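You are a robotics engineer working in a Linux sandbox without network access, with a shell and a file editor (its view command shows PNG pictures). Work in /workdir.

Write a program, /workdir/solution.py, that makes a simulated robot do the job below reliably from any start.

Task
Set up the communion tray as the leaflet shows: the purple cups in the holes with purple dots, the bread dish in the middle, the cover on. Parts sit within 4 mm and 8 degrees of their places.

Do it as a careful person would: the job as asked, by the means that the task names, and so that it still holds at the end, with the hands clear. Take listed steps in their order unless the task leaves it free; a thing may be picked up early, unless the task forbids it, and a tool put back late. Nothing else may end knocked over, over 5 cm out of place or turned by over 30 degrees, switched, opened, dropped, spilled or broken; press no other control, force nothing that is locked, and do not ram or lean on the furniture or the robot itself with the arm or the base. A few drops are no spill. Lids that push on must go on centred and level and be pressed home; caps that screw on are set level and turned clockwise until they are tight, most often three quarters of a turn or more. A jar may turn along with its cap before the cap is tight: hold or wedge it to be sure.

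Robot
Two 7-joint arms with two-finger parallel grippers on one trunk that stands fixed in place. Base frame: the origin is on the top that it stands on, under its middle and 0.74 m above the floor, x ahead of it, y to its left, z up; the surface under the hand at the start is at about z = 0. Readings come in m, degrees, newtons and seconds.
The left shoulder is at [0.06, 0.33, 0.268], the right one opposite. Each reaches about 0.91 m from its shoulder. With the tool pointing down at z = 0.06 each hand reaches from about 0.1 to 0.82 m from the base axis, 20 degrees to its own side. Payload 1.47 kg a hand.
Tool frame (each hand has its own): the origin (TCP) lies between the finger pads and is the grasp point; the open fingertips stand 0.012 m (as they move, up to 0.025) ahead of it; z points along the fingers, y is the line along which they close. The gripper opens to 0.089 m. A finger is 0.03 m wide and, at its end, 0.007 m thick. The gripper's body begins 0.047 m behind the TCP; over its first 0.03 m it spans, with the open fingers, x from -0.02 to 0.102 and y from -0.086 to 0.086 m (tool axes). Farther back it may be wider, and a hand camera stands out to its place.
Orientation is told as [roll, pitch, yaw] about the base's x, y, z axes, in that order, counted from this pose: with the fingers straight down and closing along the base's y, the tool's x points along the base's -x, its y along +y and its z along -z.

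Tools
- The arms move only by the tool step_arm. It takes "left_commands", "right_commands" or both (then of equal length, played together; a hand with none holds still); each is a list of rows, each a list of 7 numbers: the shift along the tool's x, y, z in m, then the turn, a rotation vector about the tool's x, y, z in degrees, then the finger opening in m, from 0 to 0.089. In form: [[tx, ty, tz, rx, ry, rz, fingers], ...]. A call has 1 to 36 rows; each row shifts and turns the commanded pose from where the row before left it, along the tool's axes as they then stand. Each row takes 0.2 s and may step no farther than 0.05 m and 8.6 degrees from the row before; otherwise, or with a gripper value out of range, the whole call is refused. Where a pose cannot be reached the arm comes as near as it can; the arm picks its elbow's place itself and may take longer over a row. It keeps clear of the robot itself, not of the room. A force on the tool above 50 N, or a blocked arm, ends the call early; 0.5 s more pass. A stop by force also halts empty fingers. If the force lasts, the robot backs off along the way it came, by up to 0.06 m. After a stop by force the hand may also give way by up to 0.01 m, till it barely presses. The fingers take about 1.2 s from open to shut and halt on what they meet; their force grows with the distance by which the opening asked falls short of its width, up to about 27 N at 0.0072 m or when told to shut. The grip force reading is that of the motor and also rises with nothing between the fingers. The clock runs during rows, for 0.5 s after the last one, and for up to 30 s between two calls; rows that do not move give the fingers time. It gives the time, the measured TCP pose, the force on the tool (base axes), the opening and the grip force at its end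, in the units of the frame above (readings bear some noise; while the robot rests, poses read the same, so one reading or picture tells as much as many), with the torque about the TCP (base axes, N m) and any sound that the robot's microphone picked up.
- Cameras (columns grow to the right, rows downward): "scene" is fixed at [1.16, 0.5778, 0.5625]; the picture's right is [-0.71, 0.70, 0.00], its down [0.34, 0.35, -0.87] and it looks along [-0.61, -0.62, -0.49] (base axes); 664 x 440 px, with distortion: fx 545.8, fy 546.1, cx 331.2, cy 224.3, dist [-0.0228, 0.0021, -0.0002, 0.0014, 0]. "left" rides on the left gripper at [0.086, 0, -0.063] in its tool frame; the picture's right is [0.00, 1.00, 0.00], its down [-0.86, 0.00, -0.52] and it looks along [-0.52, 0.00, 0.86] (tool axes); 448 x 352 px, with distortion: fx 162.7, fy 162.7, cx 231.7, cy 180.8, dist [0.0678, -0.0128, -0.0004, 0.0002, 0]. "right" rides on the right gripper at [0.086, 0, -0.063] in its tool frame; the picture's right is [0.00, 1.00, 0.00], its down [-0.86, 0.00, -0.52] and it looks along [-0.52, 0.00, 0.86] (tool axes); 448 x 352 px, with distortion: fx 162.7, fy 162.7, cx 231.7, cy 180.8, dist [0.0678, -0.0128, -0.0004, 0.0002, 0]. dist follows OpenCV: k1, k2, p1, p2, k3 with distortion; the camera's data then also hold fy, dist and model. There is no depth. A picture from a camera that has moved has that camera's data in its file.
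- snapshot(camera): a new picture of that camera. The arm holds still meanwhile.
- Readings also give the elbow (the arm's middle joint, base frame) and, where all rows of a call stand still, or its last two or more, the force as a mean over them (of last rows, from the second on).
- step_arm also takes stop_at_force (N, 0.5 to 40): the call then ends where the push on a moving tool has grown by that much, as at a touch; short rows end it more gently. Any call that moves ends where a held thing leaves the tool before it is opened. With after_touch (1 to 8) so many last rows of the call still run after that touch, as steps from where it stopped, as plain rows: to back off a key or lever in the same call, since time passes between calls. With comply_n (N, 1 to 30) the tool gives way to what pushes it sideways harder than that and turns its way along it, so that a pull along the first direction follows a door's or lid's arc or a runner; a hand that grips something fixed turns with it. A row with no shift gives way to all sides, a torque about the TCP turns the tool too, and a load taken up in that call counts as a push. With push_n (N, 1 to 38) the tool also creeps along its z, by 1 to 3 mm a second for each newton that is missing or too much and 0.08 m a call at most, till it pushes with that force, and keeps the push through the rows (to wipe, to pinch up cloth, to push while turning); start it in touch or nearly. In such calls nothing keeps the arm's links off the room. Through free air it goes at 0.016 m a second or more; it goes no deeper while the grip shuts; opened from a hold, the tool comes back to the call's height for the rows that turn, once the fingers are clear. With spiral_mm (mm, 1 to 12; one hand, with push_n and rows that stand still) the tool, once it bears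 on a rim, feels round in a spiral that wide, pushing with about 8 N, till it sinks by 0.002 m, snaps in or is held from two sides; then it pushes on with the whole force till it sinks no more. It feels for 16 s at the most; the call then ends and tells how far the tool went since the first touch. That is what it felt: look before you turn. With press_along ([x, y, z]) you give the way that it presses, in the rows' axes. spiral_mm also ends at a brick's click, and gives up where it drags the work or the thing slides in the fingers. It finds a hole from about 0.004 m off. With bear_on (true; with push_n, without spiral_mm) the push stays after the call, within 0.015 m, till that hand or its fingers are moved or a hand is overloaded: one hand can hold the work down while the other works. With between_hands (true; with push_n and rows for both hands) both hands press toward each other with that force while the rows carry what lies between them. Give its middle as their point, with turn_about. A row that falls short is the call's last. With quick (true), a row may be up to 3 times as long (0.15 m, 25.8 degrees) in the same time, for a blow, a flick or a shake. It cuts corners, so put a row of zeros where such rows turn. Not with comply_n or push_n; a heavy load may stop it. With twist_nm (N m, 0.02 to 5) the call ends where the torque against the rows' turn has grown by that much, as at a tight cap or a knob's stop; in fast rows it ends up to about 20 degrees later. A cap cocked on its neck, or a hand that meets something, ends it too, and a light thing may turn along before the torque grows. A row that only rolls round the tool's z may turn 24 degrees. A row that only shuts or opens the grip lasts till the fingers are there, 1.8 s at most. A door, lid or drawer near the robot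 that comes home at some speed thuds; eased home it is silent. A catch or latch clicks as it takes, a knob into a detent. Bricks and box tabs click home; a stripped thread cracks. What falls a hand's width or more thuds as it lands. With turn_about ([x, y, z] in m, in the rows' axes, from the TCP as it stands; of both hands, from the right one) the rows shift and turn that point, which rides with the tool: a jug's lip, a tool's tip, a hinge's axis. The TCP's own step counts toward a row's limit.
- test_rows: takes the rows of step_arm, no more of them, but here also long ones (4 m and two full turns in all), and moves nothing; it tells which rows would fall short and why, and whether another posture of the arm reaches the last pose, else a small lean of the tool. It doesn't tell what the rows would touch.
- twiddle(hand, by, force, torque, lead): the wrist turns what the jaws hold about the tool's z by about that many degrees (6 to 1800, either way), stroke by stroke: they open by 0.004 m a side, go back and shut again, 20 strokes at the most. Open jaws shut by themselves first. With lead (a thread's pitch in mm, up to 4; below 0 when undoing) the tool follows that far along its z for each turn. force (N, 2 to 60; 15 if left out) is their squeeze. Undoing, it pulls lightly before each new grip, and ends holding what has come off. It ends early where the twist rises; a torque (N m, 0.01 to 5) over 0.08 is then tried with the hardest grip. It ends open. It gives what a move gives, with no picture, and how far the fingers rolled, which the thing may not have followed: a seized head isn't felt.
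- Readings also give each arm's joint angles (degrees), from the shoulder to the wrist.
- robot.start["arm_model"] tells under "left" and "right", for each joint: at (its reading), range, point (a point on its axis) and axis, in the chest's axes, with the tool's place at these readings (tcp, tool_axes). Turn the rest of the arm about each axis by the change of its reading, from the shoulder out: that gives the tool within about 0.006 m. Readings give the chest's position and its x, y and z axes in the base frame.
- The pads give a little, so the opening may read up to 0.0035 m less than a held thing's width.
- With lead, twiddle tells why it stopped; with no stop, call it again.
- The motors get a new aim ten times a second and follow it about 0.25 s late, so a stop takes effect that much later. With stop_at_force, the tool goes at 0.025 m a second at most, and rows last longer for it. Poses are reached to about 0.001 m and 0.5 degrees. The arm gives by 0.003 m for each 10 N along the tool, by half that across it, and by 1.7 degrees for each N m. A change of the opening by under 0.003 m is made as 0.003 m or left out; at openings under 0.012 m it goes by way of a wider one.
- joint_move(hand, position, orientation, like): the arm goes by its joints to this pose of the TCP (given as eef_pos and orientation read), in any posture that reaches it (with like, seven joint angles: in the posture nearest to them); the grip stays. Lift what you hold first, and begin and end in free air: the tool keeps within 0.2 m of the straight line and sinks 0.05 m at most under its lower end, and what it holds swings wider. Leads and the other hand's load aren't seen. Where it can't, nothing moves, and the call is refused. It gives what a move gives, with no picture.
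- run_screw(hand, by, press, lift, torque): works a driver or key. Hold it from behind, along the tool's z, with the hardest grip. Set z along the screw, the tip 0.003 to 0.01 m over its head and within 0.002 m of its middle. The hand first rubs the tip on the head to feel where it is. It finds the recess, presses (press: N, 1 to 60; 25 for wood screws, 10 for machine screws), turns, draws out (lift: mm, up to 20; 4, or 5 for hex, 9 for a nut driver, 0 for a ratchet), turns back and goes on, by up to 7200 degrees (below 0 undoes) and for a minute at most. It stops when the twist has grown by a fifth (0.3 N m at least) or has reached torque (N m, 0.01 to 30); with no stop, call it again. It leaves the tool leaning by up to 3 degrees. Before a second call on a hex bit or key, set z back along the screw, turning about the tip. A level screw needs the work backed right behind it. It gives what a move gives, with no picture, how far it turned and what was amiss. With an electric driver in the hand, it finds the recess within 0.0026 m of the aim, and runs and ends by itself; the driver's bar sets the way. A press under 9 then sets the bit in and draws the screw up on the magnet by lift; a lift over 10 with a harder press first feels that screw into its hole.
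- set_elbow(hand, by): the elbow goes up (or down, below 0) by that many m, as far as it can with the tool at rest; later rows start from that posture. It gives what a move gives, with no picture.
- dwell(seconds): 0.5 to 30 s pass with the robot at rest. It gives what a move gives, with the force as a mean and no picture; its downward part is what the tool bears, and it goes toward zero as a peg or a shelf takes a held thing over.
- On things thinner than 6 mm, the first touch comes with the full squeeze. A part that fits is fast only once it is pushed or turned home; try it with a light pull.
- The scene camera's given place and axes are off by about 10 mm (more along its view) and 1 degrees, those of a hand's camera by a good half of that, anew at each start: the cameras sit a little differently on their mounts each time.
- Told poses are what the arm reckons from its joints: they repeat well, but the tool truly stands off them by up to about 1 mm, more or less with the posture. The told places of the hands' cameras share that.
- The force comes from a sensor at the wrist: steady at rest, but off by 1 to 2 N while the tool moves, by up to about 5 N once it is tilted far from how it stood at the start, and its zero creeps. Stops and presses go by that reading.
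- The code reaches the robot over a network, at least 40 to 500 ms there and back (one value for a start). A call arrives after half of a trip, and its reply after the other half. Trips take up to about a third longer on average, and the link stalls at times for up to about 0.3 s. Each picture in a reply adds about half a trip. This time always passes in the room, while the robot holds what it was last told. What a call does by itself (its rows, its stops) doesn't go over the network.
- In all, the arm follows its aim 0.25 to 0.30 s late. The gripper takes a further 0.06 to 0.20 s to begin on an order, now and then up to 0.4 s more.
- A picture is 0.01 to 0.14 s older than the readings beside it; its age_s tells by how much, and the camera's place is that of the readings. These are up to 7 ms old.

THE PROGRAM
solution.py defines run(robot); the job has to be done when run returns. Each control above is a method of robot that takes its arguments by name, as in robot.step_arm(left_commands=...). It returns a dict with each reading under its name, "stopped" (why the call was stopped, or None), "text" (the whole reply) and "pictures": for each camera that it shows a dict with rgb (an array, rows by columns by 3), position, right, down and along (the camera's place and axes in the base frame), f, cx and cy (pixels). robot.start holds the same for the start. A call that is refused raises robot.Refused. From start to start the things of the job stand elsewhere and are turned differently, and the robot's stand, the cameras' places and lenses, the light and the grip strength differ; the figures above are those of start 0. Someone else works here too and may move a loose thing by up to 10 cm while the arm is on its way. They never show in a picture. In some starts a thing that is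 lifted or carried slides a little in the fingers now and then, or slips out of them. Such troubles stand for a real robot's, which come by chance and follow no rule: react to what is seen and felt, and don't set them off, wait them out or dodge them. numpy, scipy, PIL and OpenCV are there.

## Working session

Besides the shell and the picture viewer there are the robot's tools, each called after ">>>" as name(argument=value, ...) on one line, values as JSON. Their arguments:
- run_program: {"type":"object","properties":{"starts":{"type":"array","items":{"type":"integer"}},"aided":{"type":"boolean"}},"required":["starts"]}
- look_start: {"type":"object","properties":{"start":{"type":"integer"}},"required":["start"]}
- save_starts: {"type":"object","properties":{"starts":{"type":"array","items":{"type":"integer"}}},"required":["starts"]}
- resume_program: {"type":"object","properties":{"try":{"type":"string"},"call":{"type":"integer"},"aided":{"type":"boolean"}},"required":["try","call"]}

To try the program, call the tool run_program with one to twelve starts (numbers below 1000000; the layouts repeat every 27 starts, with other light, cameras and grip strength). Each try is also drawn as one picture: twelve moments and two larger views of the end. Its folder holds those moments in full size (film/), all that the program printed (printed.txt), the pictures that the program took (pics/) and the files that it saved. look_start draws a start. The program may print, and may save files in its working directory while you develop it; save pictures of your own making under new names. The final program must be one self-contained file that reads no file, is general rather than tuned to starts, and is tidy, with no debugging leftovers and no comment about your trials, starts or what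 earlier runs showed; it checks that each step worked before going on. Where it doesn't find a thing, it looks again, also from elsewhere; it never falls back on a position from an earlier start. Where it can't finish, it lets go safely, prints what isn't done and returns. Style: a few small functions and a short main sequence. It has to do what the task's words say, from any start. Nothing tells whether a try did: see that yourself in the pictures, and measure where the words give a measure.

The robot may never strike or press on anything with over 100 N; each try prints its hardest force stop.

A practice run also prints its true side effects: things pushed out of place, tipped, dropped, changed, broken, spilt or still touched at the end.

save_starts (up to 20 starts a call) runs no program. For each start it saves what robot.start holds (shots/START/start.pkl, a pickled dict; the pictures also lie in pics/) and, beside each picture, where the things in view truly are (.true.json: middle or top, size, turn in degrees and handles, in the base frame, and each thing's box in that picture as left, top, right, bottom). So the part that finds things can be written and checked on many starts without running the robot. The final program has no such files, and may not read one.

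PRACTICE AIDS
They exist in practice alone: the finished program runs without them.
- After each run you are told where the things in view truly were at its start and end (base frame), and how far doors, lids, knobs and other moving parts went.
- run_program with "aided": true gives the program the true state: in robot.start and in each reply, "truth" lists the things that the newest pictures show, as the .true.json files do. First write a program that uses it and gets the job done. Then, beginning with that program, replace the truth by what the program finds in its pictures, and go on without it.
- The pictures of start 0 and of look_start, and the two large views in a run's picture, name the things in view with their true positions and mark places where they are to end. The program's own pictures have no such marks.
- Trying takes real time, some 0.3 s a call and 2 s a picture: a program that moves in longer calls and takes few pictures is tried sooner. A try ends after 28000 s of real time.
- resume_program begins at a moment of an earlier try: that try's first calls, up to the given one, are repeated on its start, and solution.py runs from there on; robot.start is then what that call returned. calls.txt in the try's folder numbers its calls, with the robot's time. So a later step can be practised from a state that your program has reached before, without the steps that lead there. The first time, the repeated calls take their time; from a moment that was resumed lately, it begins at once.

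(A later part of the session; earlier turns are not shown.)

```bash
cd /workdir/dev; cat s1_geo.py s2_vis.py
```

```text
"""Sets up the communion tray: insert, purple cups, white cups, bread dish, cover.

Things are found by matching their outlines to the edges in the pictures of the hands' cameras.
Lengths are in metres and angles in degrees.
"""
import itertools
from dataclasses import dataclass, replace

import cv2
import numpy as np
from scipy import ndimage
from scipy.spatial.transform import Rotation

UP = np.array([0.0, 0.0, 1.0])
FLAT = np.array([1.0, 1.0, 0.0])
LEVEL = np.eye(3)
DOWN_TOOL = np.diag([-1.0, 1.0, -1.0])


# ---------------------------------------------------------------- geometry

def length(v):
    return np.linalg.norm(v, axis=-1)


def apart(a, b):
    return length((a - b) * FLAT)


def unit(v):
    return v / np.maximum(length(v), 1e-12)[..., None]


def heading(degrees):
    a = np.radians(degrees)
    return np.stack([np.cos(a), np.sin(a), 0 * a], -1)


def bearing(v):
    return np.degrees(np.arctan2(v[1], v[0]))


def spin(turn):
    return Rotation.from_rotvec(turn, degrees=True).as_matrix()


def swing(axis):
    """Rotation vector of the shortest turn that takes the vertical to this axis."""
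    across = np.cross(UP, axis)
    return unit(across + [1e-9, 0, 0]) * np.degrees(np.arctan2(length(across), axis[2]))


def tool_axes(yaw, lean=(0, 0, 0)):
    return spin(lean) @ spin(UP * yaw) @ DOWN_TOOL


def at_height(point, z):
    return np.array([point[0], point[1], z])


# ---------------------------------------------------------------- the parts

def circle(radius, height, count, centre=(0, 0)):
    """Points and tangents of a level circle, as an array of count by 2 by 3."""
    angles = np.arange(count) * 360 / count
    return np.stack([at_height(centre, height) + radius * heading(angles), heading(angles + 90)], 1)


def segment(start, end, count):
    points = np.linspace(start, end, count + 2)[1:-1]
    return np.stack([points, 0 * points + unit(np.subtract(end, start))], 1)


def seen_through(mouth, eye, ring):
    """The part of a ring inside a vessel that shows through its mouth."""
    points = ring[:, 0]
    crossing = points - (eye - points) * points[:, 2:] / (eye[2] - points[:, 2:])
    return ring[(length(crossing) < mouth) & (eye[2] > 0)]


def cone_outline(foot, rim, height, eye):
    limit = rim + (rim - foot) / height * eye[2]
    rings = (circle(rim, 0, 40), eye[2] > 0), (circle(foot, -height, 24), eye[2] < -height)
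    lines = [ring[(unit(ring[:, 0] * FLAT) @ eye > limit) | end_on] for ring, end_on in rings]
    if length(eye * FLAT) > abs(limit):
        for half in np.array([1, -1]) * np.degrees(np.arccos(limit / length(eye * FLAT))):
            out = heading(bearing(eye) + half)
            lines.append(segment(foot * out - height * UP, rim * out, 12))
    return lines


def cup_outline(eye):
    return cone_outline(0.0105, 0.0155, 0.038, eye)


def dish_outline(eye):
    return cone_outline(0.0217, 0.0267, 0.032, eye) + [seen_through(0.026, eye, circle(0.0215, -0.03, 32))]


def tray_outline(eye):
    return [circle(0.097, 0, 100), circle(0.0938, 0, 50)]


def empty_tray_outline(eye):
    return tray_outline(eye) + [seen_through(0.093, eye, circle(0.088, depth, 50)) for depth in (-0.01, -0.025)]


def insert_outline(eye):
    plain = [circle(0.0138, 0, 20, HOLES[hole]) for hole in WHITE_HOLES]
    rings = [circle(0.018, 0, 28, HOLES[hole]) for hole in PURPLE_HOLES]
    dots = [circle(0.0069, 0, 12, 0.6 * HOLES[hole]) for hole in PURPLE_HOLES]
    return [circle(0.0925, 0, 72)] + plain + rings + dots


def cover_outline(eye):
    skirt, foot = circle(0.1022, -0.0845, 120), circle(0.1022, -0.094, 120)
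    outside = unit(skirt[:, 0] * FLAT) @ eye - 0.1022
    lines = [foot[outside > 0], skirt[(outside <= 0) & (-outside < eye[2] + 0.0845)]]
    for x, y in itertools.product((1, -1), (0.0046, -0.0046)):
        lines += [segment([0.005 * x, y, -0.004], [0.018 * x, y, -0.004], 7),
                  segment([0, y, 0.01], [0.0046 * x, y, 0.01], 2),
                  segment([0.018 * x, 0, -0.004], [0.018 * x, y, -0.004], 2)]
    return lines


def leeway(shift, height, tilt, yaw=0):
    """Likely errors of a pose: the shifts along and the turns about x, y and z."""
    return shift, shift, height, tilt, tilt, yaw


@dataclass(frozen=True)
class Kind:
    """A kind of part. Its frame has z along its axis and the origin where the fingers pinch it."""
    name: str
    outline: object     # the lines that an eye at a given place sees
    slack: tuple        # how far its pose may be off from a first guess
    foot: float         # depth of the foot under the origin
    discs: tuple        # (height, radius) of discs that enclose it
    width: float = 0    # gap of the fingers that hold it
    hold: float = 0     # height of the TCP over the origin when it is held
    seat: float = 0     # height of the origin over the table when it sits in its place
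    entry: float = 0    # how deep it goes into its place


HOLES = 0.07 * heading(30.0 * np.arange(12))
PURPLE_HOLES = [0, 3, 6, 9]
WHITE_HOLES = [hole for hole in range(12) if hole not in PURPLE_HOLES]
MAT = 0.006

TRAY = Kind("tray", tray_outline, leeway(0.004, 0.0003, 0), 0.028, ((0, 0.098),))
EMPTY_TRAY = replace(TRAY, outline=empty_tray_outline)
INSERT = Kind("insert", insert_outline, leeway(0.01, 0.01, 2, 5), 0.003,
              ((0, 0.093), (0.016, 0.028)), 0.054, 0.023, 0.021, 0.01)
CUP = Kind("cup", cup_outline, leeway(0.004, 0.003, 1.5, 10), 0.038,
           ((0, 0.016), (-0.016, 0.014), (-0.032, 0.012)), 0.03, 0.011, 0.042, 0.017)
RIM = replace(CUP, outline=lambda eye: [circle(0.015, 0, 40)])
DISH = Kind("bread dish", dish_outline, leeway(0.004, 0.004, 25), 0.032,
            ((0, 0.028), (-0.032, 0.024)), 0.054, 0.008, 0.053, 0.016)
COVER = Kind("cover", cover_outline, leeway(0.004, 0.002, 2, 10), 0.094,
             ((0.01, 0.019), (-0.038, 0.07), (-0.052, 0.09), (-0.066, 0.103)), 0.0095, 0, 0.115, 0.007)


@dataclass(eq=False)
class Part:
    kind: Kind
    pos: np.ndarray
    axes: np.ndarray
    colour: str = None

    def moved(self, shift, turn=(0, 0, 0)):
        return replace(self, pos=self.pos + shift, axes=spin(turn) @ self.axes)

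    def point(self, local):
        return self.pos + local @ self.axes.T

    def lines(self, eye):
        return np.vstack(self.kind.outline((eye - self.pos) @ self.axes))

    @property
    def axis(self):
        return self.axes[:, 2]

    @property
    def tilt(self):
        return length(swing(self.axis))

    @property
    def middle(self):
        return self.pos - self.axis * self.kind.foot / 2

    @property
    def discs(self):
        """Rows of x, y, top and radius of upright cylinders that enclose the part."""
        lift = np.sin(np.radians(self.tilt))
        return [[*(self.point(height * UP) + lift * radius * UP), radius] for height, radius in self.kind.discs]


def resting(kind, ground, yaw=0):
    return Part(kind, UP * (ground + kind.foot), spin(UP * yaw))


def lying_cup(ground, yaw):
    return Part(CUP, UP * (ground + 0.0145), spin(85 * heading(yaw + 90)))


# ---------------------------------------------------------------- pictures

def told_axes(picture):
    return np.column_stack([picture["right"], picture["down"], picture["along"]])


def sample(image, uv):
    flat = np.clip(uv, -9, 9999).reshape(-1, 2).astype(np.float32)
    padded = np.zeros((len(flat) // 512 * 512 + 512, 2), np.float32)
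    padded[:len(flat)] = flat
    out = cv2.remap(image, padded.reshape(-1, 512, 2), None, cv2.INTER_LINEAR, borderMode=cv2.BORDER_REPLICATE)
    return out.reshape(len(padded), -1)[:len(flat)].reshape(*uv.shape[:-1], *image.shape[2:])


def edge_directions(tone):
    """Per pixel the doubled angle of the gradient as a vector, of length near 1 on a clear edge."""
    gx, gy = (cv2.Sobel(tone, cv2.CV_32F, dx, 1 - dx, scale=0.125) for dx in (1, 0))
    xx, yy, xy = ((a * b).sum(2) for a, b in ((gx, gx), (gy, gy), (gx, gy)))
    return np.dstack([xx - yy, 2 * xy]) / (xx + yy + 0.035 ** 2)[..., None]


def doubled(normal):
    x, y = normal[..., 0], normal[..., 1]
    return np.stack([x * x - y * y, 2 * x * y], -1)


class View:
    """One picture of a hand's camera. The mount is the camera's offset from the TCP and its twist."""

    def __init__(self, arm, picture):
        self.arm, self.picture = arm, picture
        self.tcp, self.tool, self.gap, self.told = arm.pos, arm.axes, arm.gap, told_axes(picture)
        rgb = picture["rgb"].astype(np.float32)
        self.tone = cv2.GaussianBlur(np.log(rgb + 30), (0, 0), 0.7)
        self.grain = edge_directions(self.tone)
        soft = np.log(cv2.GaussianBlur(rgb, (0, 0), 1.0) + 8)
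        self.hue = np.dstack([soft[..., 0] - soft[..., 1], soft[..., 2] - soft[..., 1]])
        self.place(arm.mount)

    def place(self, mount):
        self.eye, self.axes = self.tcp + self.told @ mount[:3], self.told @ spin(mount[3:])

    def project(self, points):
        local = (points - self.eye) @ self.axes
        depth = np.maximum(local[..., 2], 1e-3)
        x, y = local[..., 0] / depth, local[..., 1] / depth
        p = self.picture
        k1, k2, p1, p2 = p["dist"][:4]
        r2 = np.minimum(x * x + y * y, 4)
        gain = 1 + k1 * r2 + k2 * r2 * r2
        return np.stack([p["f"] * (x * gain + 2 * p1 * x * y + p2 * (r2 + 2 * x * x)) + p["cx"],
                         p["fy"] * (y * gain + 2 * p2 * x * y + p1 * (r2 + 2 * y * y)) + p["cy"]], -1)

    def shows(self, points, uv):
        """Which points lie in the picture and not behind the fingers."""
        rows, columns = self.tone.shape[:2]
        inside = (uv[..., 0] > 3) & (uv[..., 0] < columns - 4) & (uv[..., 1] > 3) & (uv[..., 1] < rows - 60)
        eye, ray = (self.eye - self.tcp) @ self.tool, (points - self.eye) @ self.tool
        share = np.minimum((eye[0] - 0.015) / np.maximum(-ray[..., 0], 1e-6), 1)
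        crossing = eye + share[..., None] * ray
        beside = np.abs(crossing[..., 1]) > self.gap / 2 * np.where(ray[..., 2] < 0.11, 1, 0.6) - 0.001
        return inside & ~((share < 1) & (crossing[..., 2] < 0.028) & beside)

    def trace(self, part, lines):
        """Pixels, normals and weights of a part's outline; the weight is zero where it is out of sight."""
        points, tangents = part.point(lines[:, 0]), lines[:, 1] @ part.axes.T
        uv = self.project(points)
        along = unit(self.project(points + 1e-4 * tangents) - uv)
        foreshortening = length(np.cross(tangents, unit(points - self.eye)))
        return uv, along[:, ::-1] * [1, -1], foreshortening * self.shows(points, uv)

    def edges(self, part, reach):
        """Pairs the part's outline with the strongest edge within reach pixels across it."""
        lines = part.lines(self.eye)
        uv, normal, weight = self.trace(part, lines)
        steps = np.arange(-reach - 0.5, reach + 0.6, 0.25)
        profile = sample(self.tone, uv[:, None] + steps[:, None] * normal[:, None])
        rise, steps = length(profile[:, 4:] - profile[:, :-4]), steps[2:-2]
        rise = ndimage.gaussian_filter1d(rise, 1.5, axis=1)
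        peaks = rise * (rise == ndimage.maximum_filter1d(rise, 3, axis=1))
        peaks[:, [0, -1]] = 0
        best = (np.minimum(peaks, 0.25) * np.exp(-(steps / reach) ** 2)).argmax(1)
        weight = weight * np.clip(peaks[np.arange(len(uv)), best] / 0.05 - 0.4, 0, 1)
        return lines[:, 0], uv + steps[best, None] * normal, normal, weight


def support(views, part):
    """How well the pictures bear out the part's outline: near 0 for not at all, 1 at the best."""
    total, count = 0, 4
    for view in views:
        uv, normal, weight = view.trace(part, part.lines(view.eye))
        total += weight @ (sample(view.grain, uv) * doubled(normal)).sum(1)
        count += weight.sum()
    return total / count


def fit(views, part, slack, reaches=(4, 3, 2, 2, 1.5), frame=LEVEL, mount_slack=(0,) * 6):
    """Moves the part onto the edges in the pictures. The slack is the likely shift and turn in the frame's axes."""
    scale = np.r_[slack, mount_slack]
    free, arm = np.diag(scale)[scale > 0], views[0].arm
    mount, state = arm.mount, np.zeros(len(free))

    def posed(state):
        change = state @ free
        if any(mount_slack):
            arm.mount = mount + change[6:]
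            for view in views:
                view.place(arm.mount)
        return part.moved(frame @ change[:3], frame @ change[3:6])

    def misses(state):
        now = posed(state)
        return np.concatenate([((view.project(now.point(points)) - uv) * normal).sum(1)
                               for view, (points, uv, normal, _) in zip(views, pairs)])

    for reach in reaches:
        now = posed(state)
        pairs = [view.edges(now, reach) for view in views]
        miss, trust = misses(state), np.concatenate([pair[3] for pair in pairs])
        slopes = np.column_stack([misses(state + step) - miss for step in 0.01 * np.eye(len(free))]) / 0.01
        step = 0 * state
        for softness in (reach, reach / 2, reach / 3):
            weighted = slopes.T * trust / (1 + ((miss + slopes @ step) / softness) ** 2)
            step = -np.linalg.solve(weighted @ slopes + np.eye(len(free)), weighted @ miss + state)
        state = state + step
    return posed(state)


def facing(views, part, count=4):
    """The views that show the part most nearly from above."""
    showing = [view for view in views if view.shows(part.middle, view.project(part.middle))]
    return sorted(showing, key=lambda view: apart(view.eye, part.middle))[:count] or views[:1]


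def colour_at(views, points):
    """The colour that prevails at these points, or None where it is mixed or another."""
    red, blue = np.vstack([sample(view.hue, view.project(points)) - view.arm.grey for view in views]).T
    if np.mean(np.minimum(red, blue) > 0.15) > 0.4:
        return "purple"
    if np.mean((red - blue > 0.5) & (red > 0)) > 0.4:
        return "gold"
    if np.mean((np.abs(red - blue + 0.05) < 0.17) & (np.abs(red + blue) < 0.18)) > 0.55:
        return "white"


def colour_of(views, part):
    """The colour of a lying part's wall, of the cover's cross, or of a standing part's inside."""
    if part.tilt > 45 or part.kind is COVER:
        rings = [circle(part.kind.width / 5, -depth, 8) for depth in (0.007, 0.018, 0.029)]
    else:
        rings = [circle(share * part.kind.width, 0, 12) for share in (0.13, 0.26, 0.38)]
    return colour_at(views, part.point(np.vstack(rings)[:, 0]))


def credit(views, part):
    """The support, lessened for a part that has the colour of its surroundings."""
    around = part.point(-0.7 * part.kind.foot * UP) + circle(part.kind.discs[-1][1] + 0.012, 0, 24)[:, 0]
    return support(views, part) - 0.2 * (part.tilt > 45 and colour_at(views, around) == "white")


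# ---------------------------------------------------------------- searching

CELL = 0.0015


class Map:
    """The pictures of one hand, laid over each other on level planes above the table."""

    def __init__(self, views):
        eyes = np.array([view.eye for view in views])
        low, high = np.maximum(eyes.min(0) - 0.22, [0.28, -0.7, 0]), np.minimum(eyes.max(0) + 0.22, [0.84, 0.7, 1])
        self.grid = np.dstack(np.mgrid[low[0]:high[0]:CELL, low[1]:high[1]:CELL, 0:1][..., 0])
        self.views, self.fields = views, {}

    def blend(self, height, picture_of):
        total, count, points = 0, 0.1, self.grid + height * UP
        for view in self.views:
            uv = view.project(points)
            weight = (view.shows(points, uv) * unit(view.eye - points)[..., 2] ** 4)[..., None]
            total, count = total + weight * picture_of(view, uv), count + weight
        return (total / count).astype(np.float32)

    def match(self, guess):
        """How well the guess's outline, seen from above, suits the edges at each place."""
        lines = guess.lines(10 * UP)
        points, tangents = guess.point(lines[:, 0]), lines[:, 1] @ guess.axes.T
        height = round(np.median(points[:, 2]), 3)
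        if height not in self.fields:
            self.fields[height] = self.blend(height, lambda view, uv: edge_directions(sample(view.tone, uv)))
        near = np.abs(points[:, 2] - height) < 0.017
        cells = np.round(points[near, :2] / CELL).astype(int)
        half = np.abs(cells).max() + 2
        stencil = np.zeros((2 * half + 1, 2 * half + 1, 2), np.float32)
        np.add.at(stencil, tuple((cells + half).T), doubled(tangents[near, :2] * [1, -1]))
        stencil = cv2.GaussianBlur(stencil, (0, 0), 0.8) / length(stencil).sum()
        return sum(cv2.filter2D(self.fields[height][..., i], -1, stencil[..., i], borderType=cv2.BORDER_CONSTANT)
                   for i in (0, 1))

    def spot(self, guesses, count):
        """The guesses, put at the places where they suit best."""
        scores = np.array([self.match(guess) for guess in guesses])
        best = scores.max(0)
        peaks = np.argwhere((best == ndimage.maximum_filter(best, 9)) & (best > 0.1))
        peaks = sorted(map(tuple, peaks), key=lambda peak: -best[peak])[:count]
        return [guesses[scores[:, i, j].argmax()].moved(self.grid[i, j]) for i, j in peaks]

    def ranked(self, parts):
        """The parts fitted to the pictures, each with its support, the best first."""
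        fitted = [fit(facing(self.views, part), part, part.kind.slack) for part in parts]
        return sorted(((credit(facing(self.views, part), part), part) for part in fitted), key=lambda pair: -pair[0])

    def open_ground(self, tray):
        """Places on the bare table and on the mats, each with its distance from anything else."""
        hue = cv2.GaussianBlur(self.blend(MAT / 2, lambda view, uv: sample(view.hue, uv)), (0, 0), 2)
        seen = self.blend(MAT / 2, lambda view, uv: 1.0)[..., 0] > 0.7
        hue -= np.median(hue[seen & (np.abs(apart(self.grid, tray.pos) - 0.12) < 0.01)], 0)
        for height, ground in ((0, length(hue) < 0.1), (MAT, hue[..., 0] < -0.25)):
            margins = ndimage.distance_transform_edt(np.pad(ground & seen, 1))[1:-1:7, 1:-1:7] * CELL
            wide = margins > 0.025
            yield from zip(self.grid[::7, ::7][wide] + height * UP, margins[wide])
```

```bash
cd /workdir/dev; cat s3_arm.py s4_job.py
```

```text
# ---------------------------------------------------------------- arms

CLEAR = 0.15        # at this height of the TCP an empty hand passes over everything
YAWS = np.arange(40, 286, 7.5)


class Mishap(Exception):
    """Something did not go as planned; the step is tried again after a new look."""


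class Arm:
    def __init__(self, robot, readings, name):
        self.robot, self.readings, self.name = robot, readings, name
        self.side = 1 if name == "left" else -1
        self.shoulder = np.array([0.06, 0.33 * self.side, 0.268])
        self.opening, self.held, self.grey, self.calibrated = 0.089, None, np.zeros(2), False
        picture = readings["pictures"][name]
        self.mount = self.told_mount = np.r_[(picture["position"] - self.pos) @ told_axes(picture), 0, 0, 0]

    @property
    def pos(self):
        return np.array(self.readings[self.name + "_eef_pos"])

    @property
    def axes(self):
        angles = self.readings[self.name + "_orientation"]
        return Rotation.from_euler("xyz", angles, degrees=True).as_matrix() @ DOWN_TOOL

    @property
    def gap(self):
        return self.readings[self.name + "_finger_gap"]

    def reaches(self, tcp, axes):
        """Whether the wrist stays well within the arm's length at this pose of the tool."""
        way = (tcp - 0.247 * axes[:, 2] - self.shoulder) @ axes
        return np.hypot(way[2], length(way[:2]) - 0.076) < 0.63

    def wrapped(self, yaw):
        return self.side * ((self.side * yaw + 30) % 360 - 30)

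    def yaw_and_lean(self, axes):
        lean = swing(-axes[:, 2])
        return self.wrapped(bearing(-spin(-lean) @ axes[:, 0])), lean

    def rows(self, pos, axes, stride):
        (yaw0, lean0), (yaw1, lean1) = self.yaw_and_lean(self.axes), self.yaw_and_lean(axes)
        count = int(max(length(pos - self.pos) / stride, (abs(yaw1 - yaw0) + length(lean1 - lean0)) / 8)) + 1
        way = [tool_axes(yaw0 + share * (yaw1 - yaw0), lean0 + share * (lean1 - lean0))
               for share in np.linspace(0, 1, count + 1)]
        return [[*((pos - self.pos) @ before / count).tolist(),
                 *Rotation.from_matrix(before.T @ after).as_rotvec(degrees=True).tolist(), self.opening]
                for before, after in zip(way, way[1:])]

    def step(self, rows, **options):
        """Plays the rows and returns why they were stopped, if they were."""
        for first in range(0, len(rows), 36):
            self.readings.update(self.robot.step_arm(**{self.name + "_commands": rows[first:first + 36]}, **options))
            if self.readings["stopped"]:
                break
        if self.held and self.gap < self.opening + 0.002:
            name, self.held = self.held.kind.name, None
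            raise Mishap(f"the {name} is not between the fingers")
        return self.readings["stopped"]

    def move(self, pos, axes=None, exact=False):
        axes = self.axes if axes is None else axes
        for _ in range(3):
            if self.step(self.rows(pos, axes, 0.04)):
                raise Mishap(f"the {self.name} arm was stopped")
            if not exact or length(self.pos - pos) < 0.003:
                return
        raise Mishap(f"the {self.name} arm does not get to its place")

    def feel(self, pos, force=3):
        """Moves slowly and tells whether the hand met something on the way."""
        return bool(self.step(self.rows(pos, self.axes, 0.004), stop_at_force=force))

    def grip(self, opening):
        self.opening = float(opening)
        self.step([[0, 0, 0, 0, 0, 0, self.opening]] * 2)

    def rise(self, height):
        if self.pos[2] < height - 0.01:
            self.move(at_height(self.pos, height))

    def travel(self, pos, axes):
        """Rises to the height of this place, or to a clear height, and goes across to it."""
        self.rise(min(pos[2], CLEAR + 0.05 * bool(self.held)))
        self.move(pos, axes)
        self.raise_elbow()

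    def raise_elbow(self):
        """Brings an elbow that has drifted to one side back over the shoulder."""
        joints = self.readings[self.name + "_joint angles"]
        if not self.held and self.pos[2] > CLEAR - 0.01 and (abs(joints[2]) > 50 or abs(joints[4]) > 70):
            azimuth = -self.side * bearing(self.pos - self.shoulder)
            roll = azimuth + self.side * self.yaw_and_lean(self.axes)[0] - 180
            try:
                self.readings.update(self.robot.joint_move(
                    hand=self.name, position=self.pos.tolist(), orientation=self.readings[self.name + "_orientation"],
                    like=[azimuth, 10, 0, 115, 0, 60, roll]))
            except self.robot.Refused:
                pass

    def park(self):
        place = np.array([0.47, 0.46 * self.side, 0.26])
        if length(self.pos - place) > 0.02:
            self.travel(place, tool_axes(180))

    def snap(self):
        return View(self, self.robot.snapshot(camera=self.name)["pictures"][self.name])

    def look(self, point, height=CLEAR, yaw=180, tilt=0, offset=(0.06, 0)):
        """Takes a picture with the point at this offset from the line of the fingers."""
        axes = tool_axes(self.side * yaw) @ spin([0, tilt, 0])
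        aside = point - axes[:, :2] @ offset
        self.travel(aside + axes[:, 2] * (height - aside[2]) / axes[2, 2], axes)
        return self.snap()

    def lookouts(self, near):
        """Points to look at on this arm's half of the table, beginning near the given one."""
        grid = [np.array([x, y * self.side, 0]) for x in (0.45, 0.57, 0.68) for y in (-0.08, 0.08, 0.25, 0.45)]
        return [near] + sorted((point for point in grid if self.reaches(point, DOWN_TOOL)),
                               key=lambda point: apart(point, near))

    def note_grip(self, part):
        """Keeps the part's pose in the tool's frame."""
        self.held = replace(part, pos=(part.pos - self.pos) @ self.axes, axes=self.axes.T @ part.axes)

    def in_hand(self):
        return replace(self.held, pos=self.pos + self.axes @ self.held.pos, axes=self.axes @ self.held.axes)

    def pose_for(self, goal, yaw):
        """The TCP and tool axes that have the held part upright with its origin at the goal."""
        axes = tool_axes(yaw, -swing(tool_axes(yaw) @ self.held.axis))
        return goal - axes @ self.held.pos, axes

    def let_go(self, margin=0.013):
        width, self.held = self.held.kind.width, None
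        self.grip(width + margin)


def hand_points(opening):
    """Points on the surface of the fingers, the gripper and the wrist, in the tool's frame."""
    fingers = [(x, side * (opening / 2 + out), z) for x in (-0.015, 0, 0.015) for side in (1, -1)
               for out, z in ((0, 0.023), (0.007, 0.023), (0.013, 0), (0.028, -0.022), (0.042, -0.045))]
    body = itertools.product(np.linspace(-0.02, 0.102, 5), np.linspace(-0.086, 0.086, 7), [-0.047])
    wrist = itertools.product([-0.065], (-0.04, 0, 0.04), np.arange(-0.09, -0.3, -0.03))
    return np.array([*fingers, *body, *wrist])


def clearance(points, parts):
    """The least distance of the points from the parts, beside them or above them."""
    discs = np.array([disc for part in parts for disc in part.discs] + [[9, 9, 0, 0]])
    offsets = points[:, None] - discs[:, :3]
    return np.maximum(length(offsets[..., :2]) - discs[:, 3], offsets[..., 2]).min()


# ---------------------------------------------------------------- finding things

STOCK = {(CUP, "purple"): 4, (CUP, "white"): 8, (DISH, "gold"): 1, (COVER, "gold"): 1}


def find(arm, guesses, near, within=1):
    """Looks around, from near a point outward, until one picture shows a large part."""
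    kind = guesses[0].kind
    for point in arm.lookouts(near):
        chart = Map([arm.look(point, 0.2, offset=(0.02, 0))])
        for score, part in chart.ranked(chart.spot(guesses, 3)):
            if score > 0.55 and apart(part.pos, near) < within:
                return part
    raise Mishap(f"the {kind.name} is not to be seen")


def calibrate(arm, insert):
    """Finds how the camera sits on the hand, and its colour cast, from all round the insert."""
    views = []
    for yaw, tilt in ((180, 0), (200, 10), (240, 0), (190, 20), (150, -15), (100, 20), (55, 0), (120, 0)):
        views.append(arm.look(insert.pos, 0.145, yaw, tilt, (0.03, 0)))
        insert = fit(views, insert, leeway(0.02, 0.02, 2, 5), (9, 7, 5, 4, 3, 2, 2), mount_slack=[0.01] * 3 + [1] * 3)
        if support(views[-1:], insert) < 0.5:
            arm.mount = arm.told_mount
            raise Mishap("the insert is not where it was")
    steel = insert.point(0.7 * HOLES[WHITE_HOLES])
    arm.grey = np.median(np.vstack([sample(view.hue, view.project(steel)) for view in views]), 0)
    arm.calibrated = True
    return insert


def sight_insert(arm, near):
    guesses = [resting(INSERT, ground, yaw) for ground in np.arange(-0.012, 0.04, 0.01) for yaw in range(0, 90, 6)]
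    insert = find(arm, guesses, near)
    return inspect(two_views(arm, insert), insert) if arm.calibrated else calibrate(arm, insert)


def two_views(arm, part):
    ahead = 0.06 if part.kind in (CUP, DISH) else 0.035
    return [arm.look(part.middle, CLEAR + 0.01, offset=(ahead, side)) for side in (-0.04, 0.04)]


def inspect(views, part):
    """Measures a part anew in pictures of the place where it should be."""
    chart = Map(views)
    nearby = [guess for guess in chart.spot([part.moved(-part.pos * FLAT)], 12) if apart(guess.pos, part.pos) < 0.025]
    score, found = chart.ranked([part] + nearby)[0]
    if score < 0.42 or part.colour not in (None, colour_of(chart.views, found)):
        raise Mishap(f"the {part.kind.name} is not where it was")
    return found


def loose_parts(chart):
    """What may be a cup, the dish or the cover in the pictures, each with its support."""
    searches = [([resting(CUP, MAT / 2)], 16), ([lying_cup(MAT / 3, yaw) for yaw in range(0, 360, 15)], 40),
                ([resting(DISH, MAT / 2)], 4), ([resting(COVER, MAT)], 3)]
    for guesses, count in searches:
        kind = guesses[0].kind
        turns = range(0, 180, 20) if kind is COVER else [0]
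        parts = [part.moved(0, turn * UP) for part in chart.spot(guesses, count) for turn in turns]
        for score, part in chart.ranked(parts):
            part.colour = colour_of(facing(chart.views, part), part)
            if score > 0.36 and (kind, part.colour) in STOCK:
                yield score, part


def overlap(one, other):
    large = max(one, other, key=lambda part: part.kind.discs[-1][1])
    return apart(one.middle, other.middle) < large.kind.discs[-1][1] + 0.008 * (large.kind is not COVER)


# ---------------------------------------------------------------- the job

class Job:
    def __init__(self, robot):
        readings = dict(robot.start)
        self.left, self.right = self.arms = [Arm(robot, readings, name) for name in ("left", "right")]
        self.tray = self.insert = self.origin = None
        self.loose, self.filled, self.charts, self.surveys = None, {}, {}, 0

    def use(self, arm):
        """Gets the other arm out of the way."""
        (self.left if arm is self.right else self.right).park()
        return arm

    def nearer(self, point):
        return self.left if point[1] > 0 else self.right

    def hole(self, index):
        return Part(CUP, at_height(self.insert.point(HOLES[index]), CUP.seat), LEVEL,
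                    "purple" if index in PURPLE_HOLES else "white")

    def check_holes(self, views, holes):
        for index in holes:
            seat = self.hole(index)
            slanted = [view for view in views if apart(view.eye, seat.pos) > 0.04]
            rim = fit(slanted, replace(seat, kind=RIM), leeway(0.0015, 0.001, 0), (2, 1.5))
            self.filled.pop(index, None)
            if support(slanted, rim) > 0.38 and colour_of(slanted, rim) in (None, seat.colour):
                self.filled[index] = seat

    def check_tray(self, arm):
        """Measures the tray and the insert in it and sees which holes hold their cups."""
        self.tray = find(arm, [resting(TRAY, 0)], self.tray.pos, 0.13)
        views = [arm.look(self.tray.pos, CLEAR + 0.01, yaw, offset=(0.02, 0)) for yaw in (180, 250, 110)]
        turns = [self.insert.moved((self.tray.pos - self.insert.pos) * FLAT, turn * UP) for turn in range(-45, 45, 5)]
        self.insert = max((fit(views, part, leeway(0.002, 0, 0, 3)) for part in turns), key=lambda part: support(views, part))
        self.tray = fit(views, self.tray, leeway(0.002, 0, 0), (2, 1.5))
        self.check_holes(views, range(12))

    def survey(self):
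        """The parts that are not yet in their places. The table is searched when they are not known."""
        if self.loose is None:
            shift, found = 0.03 * heading(137.0 * self.surveys) * (self.surveys > 0), []
            self.surveys += 1
            for arm in (self.right, self.left):
                self.use(arm)
                if not arm.calibrated:
                    sight_insert(arm, self.insert.pos)
                points = [(0.46, 0.1), (0.6, 0.08), (0.7, 0.13), (0.72, 0.3), (0.59, 0.27), (0.46, 0.3),
                          (0.46, 0.48), (0.59, 0.46), (0.71, 0.46)]
                self.charts[arm] = Map([arm.look(np.array([x, y * arm.side, 0]) + shift, 0.18) for x, y in points])
                found += loose_parts(self.charts[arm])
            self.check_tray(self.left)
            self.loose = []
            for _, part in sorted(found, key=lambda pair: (pair[1].kind is CUP, -pair[0])):
                alike = sum((other.kind, other.colour) == (part.kind, part.colour)
                            for other in [*self.loose, *self.filled.values()])
                if alike < STOCK[part.kind, part.colour] and not any(overlap(part, other) for other in [self.tray, *self.loose]):
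                    self.loose.append(part)
        return self.loose

    def others(self, part):
        """What stands in the way of a hand that goes for this part."""
        known = [*(self.loose or []), *self.filled.values()]
        if apart(part.pos, self.tray.pos) > 0.09:
            known.append(self.tray)
        return [other for other in known if other.kind is not part.kind or apart(other.middle, part.middle) > 0.015]

    def grasps(self, arm, part):
        """The tool's poses that can take the part."""
        leans = np.outer(range(0, 31, 3), np.cross(unit((part.pos - arm.shoulder) * FLAT), UP))
        stretch = next((lean for lean in leans if arm.reaches(part.pos, tool_axes(0, lean))), leans[-1])
        if part.tilt > 35:
            yaws = arm.wrapped(bearing(part.axis) + np.array([180, 0]))
            tcp = part.pos + 0.0125 * UP - 0.003 * part.axis * FLAT
            return [(tcp, tool_axes(yaw, stretch)) for yaw in yaws if YAWS[0] <= arm.side * yaw <= YAWS[-1]][:1]
        yaws = arm.side * YAWS
        if part.kind in (INSERT, COVER):
            yaws = arm.wrapped(bearing(part.axes[:, 0]) + np.arange(0, 360, 90 if part.kind is INSERT else 180))
        lean = stretch + swing(part.axis) * (part.tilt > 7)
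        return [(part.point(part.kind.hold * UP), tool_axes(yaw, lean))
                for yaw in yaws if YAWS[0] <= arm.side * yaw <= YAWS[-1]]

    def best_grasp(self, arm, part, yaw=180):
        """The clearance, TCP and axes of the roomiest grasp; among equals, the one nearest to this yaw."""
        hand, others = hand_points(part.kind.width + 0.016), self.others(part)
        rated = [(clearance(tcp + hand @ axes.T, others), tcp, axes) for tcp, axes in self.grasps(arm, part)]
        return max(rated, key=lambda grasp: min(grasp[0], 0.012)
                   - 1e-5 * abs(arm.yaw_and_lean(grasp[2])[0] - arm.wrapped(yaw)))

    def pick(self, arm, part, yaw=180):
        if part in (self.loose or []):
            self.loose.remove(part)
        views = two_views(arm, part)
        part = inspect(views, part)
        _, tcp, axes = self.best_grasp(arm, part, yaw)
        arm.opening = part.kind.width + 0.016
        arm.travel(at_height(tcp, CLEAR), axes)
        arm.move(tcp - axes[:, 2] * (0.04 if part.kind is COVER else 0.03), axes)
        view = arm.snap()
        seen = fit([*views, view], part, part.kind.slack, (5, 4, 3, 2, 1.5))
        if support([view], seen) < 0.3 or support(views, seen) < 0.3:
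            raise Mishap(f"the {part.kind.name} is not where it was")
        tcp, part = tcp + seen.pos - part.pos, seen
        arm.move(tcp - axes[:, 2] * (0.04 if part.kind is COVER else 0.028), axes)
        if arm.feel(tcp):
            raise Mishap(f"the fingers met something on the way to the {part.kind.name}")
        self.origin = arm.pos, arm.axes
        arm.note_grip(part)
        arm.held.pos[1] = 0
        arm.grip(max(part.kind.width - 0.006, 0))
        if arm.gap > part.kind.width + 0.005:
            raise Mishap(f"the {part.kind.name} sits askew between the fingers")

    def carry(self, arm, tcp, axes):
        """Takes the held part over a place, with its foot clear of what lies on the way."""
        hang = arm.pos[2] - arm.in_hand().pos[2] + arm.held.kind.foot
        way = np.linspace(arm.pos, tcp, 30) * FLAT
        tops = [top for other in self.loose or [] for x, y, top, radius in other.discs
                if apart(way, np.array([x, y, 0])).min() < radius + max(0.06, arm.held.kind.discs[0][1])]
        arm.travel(at_height(tcp, max([0.05, *tops]) + 0.012 + hang), axes)

    def place(self, arm, goal, yaw):
        """Lowers the held part into its place; goal(view) gives that place as a picture shows it."""
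        kind = arm.held.kind
        self.carry(arm, *arm.pose_for(goal(None), yaw))
        for nudge in ((0, 0), (0.003, 0), (-0.003, 0), (0, 0.0025), (0, -0.0025)):
            tcp, axes = arm.pose_for(goal(None), yaw)
            arm.move(tcp + UP * (0.048 if kind is CUP else kind.entry + 0.018), axes)
            view = arm.snap()
            arm.note_grip(fit([view], arm.in_hand(), (0.002, 0.0005, 0.003, 0.5, 5, 1), (5, 4, 3, 2, 2, 1.5), arm.axes))
            tcp, axes = arm.pose_for(goal(view), yaw)
            tcp += axes[:, :2] @ nudge
            arm.move(tcp + UP * (kind.entry + 0.012), axes, exact=True)
            arm.move(tcp + UP * (kind.entry + 0.005), axes)
            if arm.feel(tcp - 0.008 * UP, 3 if kind is CUP else 4) and arm.pos[2] - tcp[2] < 0.55 * kind.entry:
                return arm.let_go()
        raise Mishap(f"the {kind.name} does not go into its place")

    def on_insert(self, local, height):
        """A goal that follows the insert."""
        def goal(view):
            if view:
                insert = fit([view], self.insert, leeway(0.002, 0, 0, 1), (3, 2, 1.5))
                if support([view], insert) < 0.3:
                    raise Mishap("the tray is not where it was")
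                self.insert = insert
            return at_height(self.insert.point(local), height)
        return goal

    def free_spot(self, arm, part, lean):
        """A bare place for the part, and a yaw at which the hand has room to lean outward there."""
        others, ring, rated = self.others(part), circle(0.04, 0.01, 12)[:, 0], []
        ground = [(spot, margin) for spot, margin in self.charts[arm].open_ground(self.tray)
                  if spot[0] > 0.38 and apart(spot, arm.shoulder) > 0.36]
        for yaw in arm.side * np.array([55, 70, 85, 100]):
            axes = tool_axes(yaw) @ spin([0, lean, 0])
            hand = hand_points(0.06) @ axes.T + 0.043 * UP
            rated += [(min(margin, 0.045) + 2 * min(clearance(spot + np.vstack([hand, ring]), others), 0.02)
                       - 0.04 * apart(spot, self.tray.pos), spot, yaw) for spot, margin in ground if arm.reaches(spot + 0.03 * heading(0), axes)]
        if not rated:
            raise Mishap("there is no free place on the table")
        return max(rated, key=lambda entry: entry[0])[1:]

    def shift(self, arm, part):
        """Moves a part to a free place. A lying cup is tipped up so far that it rocks onto its foot."""
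        spot, yaw = self.free_spot(arm, part, 66 * (part.tilt > 35))
        self.pick(arm, part)
        slope = np.degrees(np.arctan2(arm.held.axis[0], -arm.held.axis[2]))
        lean = min(slope - 18, 66) if 35 < slope < 94 else 0
        axes = tool_axes(yaw) @ spin([0, lean, 0]) if abs(slope) > 35 else arm.pose_for(spot, yaw)[1]
        down = replace(part, pos=axes @ arm.held.pos, axes=axes @ arm.held.axes)
        edges = down.point(np.vstack([circle(part.kind.discs[0][1], 0, 24), circle(part.kind.discs[-1][1], -part.kind.foot, 24)])[:, 0])
        tcp = spot - down.middle * FLAT - edges[:, 2].min() * UP
        self.carry(arm, tcp, tool_axes(yaw))
        arm.move(arm.pos, axes)
        arm.move(tcp + 0.012 * UP, axes, exact=True)
        if not arm.feel(tcp - 0.01 * UP):
            raise Mishap("the table was not felt")
        down = arm.in_hand()
        arm.let_go(0.025)
        arm.move(arm.pos - 0.04 * axes[:, 2] + 0.025 * UP)
        arm.travel(at_height(arm.pos, CLEAR), tool_axes(yaw))
        if down.tilt < 35:
            down = replace(part, pos=at_height(down.point(-part.kind.foot * UP), spot[2] + part.kind.foot), axes=LEVEL)
        self.loose.append(down)

    def ready(self, parts):
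        """The part that is easiest to take. If it lies or is hemmed in, that is mended and None returned."""
        rooms = {part: self.best_grasp(self.nearer(part.pos), part)[0] for part in parts}
        part = max(parts, key=lambda part: (rooms[part] > 0.001, part.tilt < 35, round(min(rooms[part], 0.01), 3),
                                            self.nearer(part.pos).pos[2] < 0.25, -apart(part.pos, self.tray.pos)))
        arm = self.use(self.nearer(part.pos))
        neighbours = [other for other in self.loose if other is not part and other.kind is not COVER
                      and apart(other.middle, part.middle) < 0.07]
        if rooms[part] < 0.001 and neighbours:
            self.shift(arm, min(neighbours, key=lambda other: apart(other.middle, part.middle)))
        elif part.tilt > 35:
            self.shift(arm, part)
        else:
            return part

    def wanted(self, kind, colour):
        parts = [part for part in self.survey() if part.kind is kind and part.colour == colour]
        if not parts:
            raise Mishap(f"no {colour} {kind.name} is to be seen")
        return parts

    def sits(self, arm, part):
        found = inspect(two_views(arm, part), part)
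        seated = apart(found.pos, self.tray.pos) < 0.004 and abs(found.pos[2] - part.kind.seat) < 0.004
        if not seated or found.tilt > (6 if part.kind is DISH else 2.5):
            raise Mishap(f"the {part.kind.name} does not sit right")
        return found

    def recover(self):
        """Puts back what a hand still holds, clears the hands and forgets where the loose parts are."""
        for arm in self.arms:
            if arm.held:
                tcp, axes = self.origin
                self.carry(arm, tcp, axes)
                arm.move(tcp + 0.015 * UP, axes)
                arm.feel(tcp - 0.008 * UP)
                arm.let_go()
            arm.rise(CLEAR)
        self.loose = None

    def seat_insert(self):
        arm = self.use(self.right)
        insert = sight_insert(arm, self.insert.pos if self.insert else np.array([0.45, -0.33, 0]))
        self.insert = insert
        tray = find(arm, [resting(EMPTY_TRAY, 0)], np.array([0.5, -0.03, 0]))
        self.tray = inspect(two_views(arm, tray), tray)
        self.pick(arm, insert)
        self.place(arm, lambda view: at_height(self.tray.pos, INSERT.seat), 180)
        self.insert = Part(INSERT, at_height(self.tray.pos, INSERT.seat), LEVEL)
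        self.insert = self.sits(arm, self.insert)
        return True

    def fill(self, colour, holes):
        self.survey()
        free = [index for index in holes if index not in self.filled]
        if not free:
            return True
        cup = self.ready(self.wanted(CUP, colour))
        if cup:
            arm = self.nearer(cup.pos)
            index = max(free, key=lambda index: arm.side * self.hole(index).pos[1])
            yaw = arm.side * (85 + (arm.side * (bearing(self.hole(index).pos - self.insert.pos) + 90) - 85) % 180)
            self.pick(arm, cup, yaw)
            self.place(arm, self.on_insert(HOLES[index], CUP.seat), yaw)
            arm.rise(CLEAR)
            self.check_holes([arm.snap()], [index])
            if index not in self.filled:
                raise Mishap("the cup does not sit in its hole")

    def seat_dish(self):
        dish = self.ready(self.wanted(DISH, "gold"))
        if dish:
            arm = self.nearer(dish.pos)
            self.pick(arm, dish)
            self.place(arm, self.on_insert(0 * UP, DISH.seat), 180)
            return self.sits(arm, Part(DISH, at_height(self.insert.pos, DISH.seat), LEVEL))

    def seat_cover(self):
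        cover = self.wanted(COVER, "gold")[0]
        arm = self.use(self.nearer(cover.pos))
        self.check_tray(arm)
        self.pick(arm, cover)
        self.place(arm, lambda view: at_height(self.tray.pos, COVER.seat), arm.side * 90)
        return self.sits(arm, Part(COVER, at_height(self.tray.pos, COVER.seat), spin(90 * UP)))


def persist(job, step):
    """Repeats a step until it reports that it is done."""
    mishaps = 0
    for _ in range(40):
        try:
            if step():
                return True
            mishaps = 0
        except Mishap as mishap:
            print(f"Trying again: {mishap}.")
            job.recover()
            mishaps += 1
            if mishaps > 4:
                break
    return False


def run(robot):
    job = Job(robot)
    steps = [("the insert in the tray", job.seat_insert),
             ("the purple cups in their holes", lambda: job.fill("purple", PURPLE_HOLES)),
             ("the white cups in their holes", lambda: job.fill("white", WHITE_HOLES)),
             ("the bread dish in the middle", job.seat_dish),
             ("the cover on", job.seat_cover)]
    job.right.park()
    while steps and persist(job, steps[0][1]):
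        steps.pop(0)
    for arm in job.arms:
        arm.park()
    print("Not done: " + "; ".join(name for name, _ in steps) if steps else "The tray is set up.")
```

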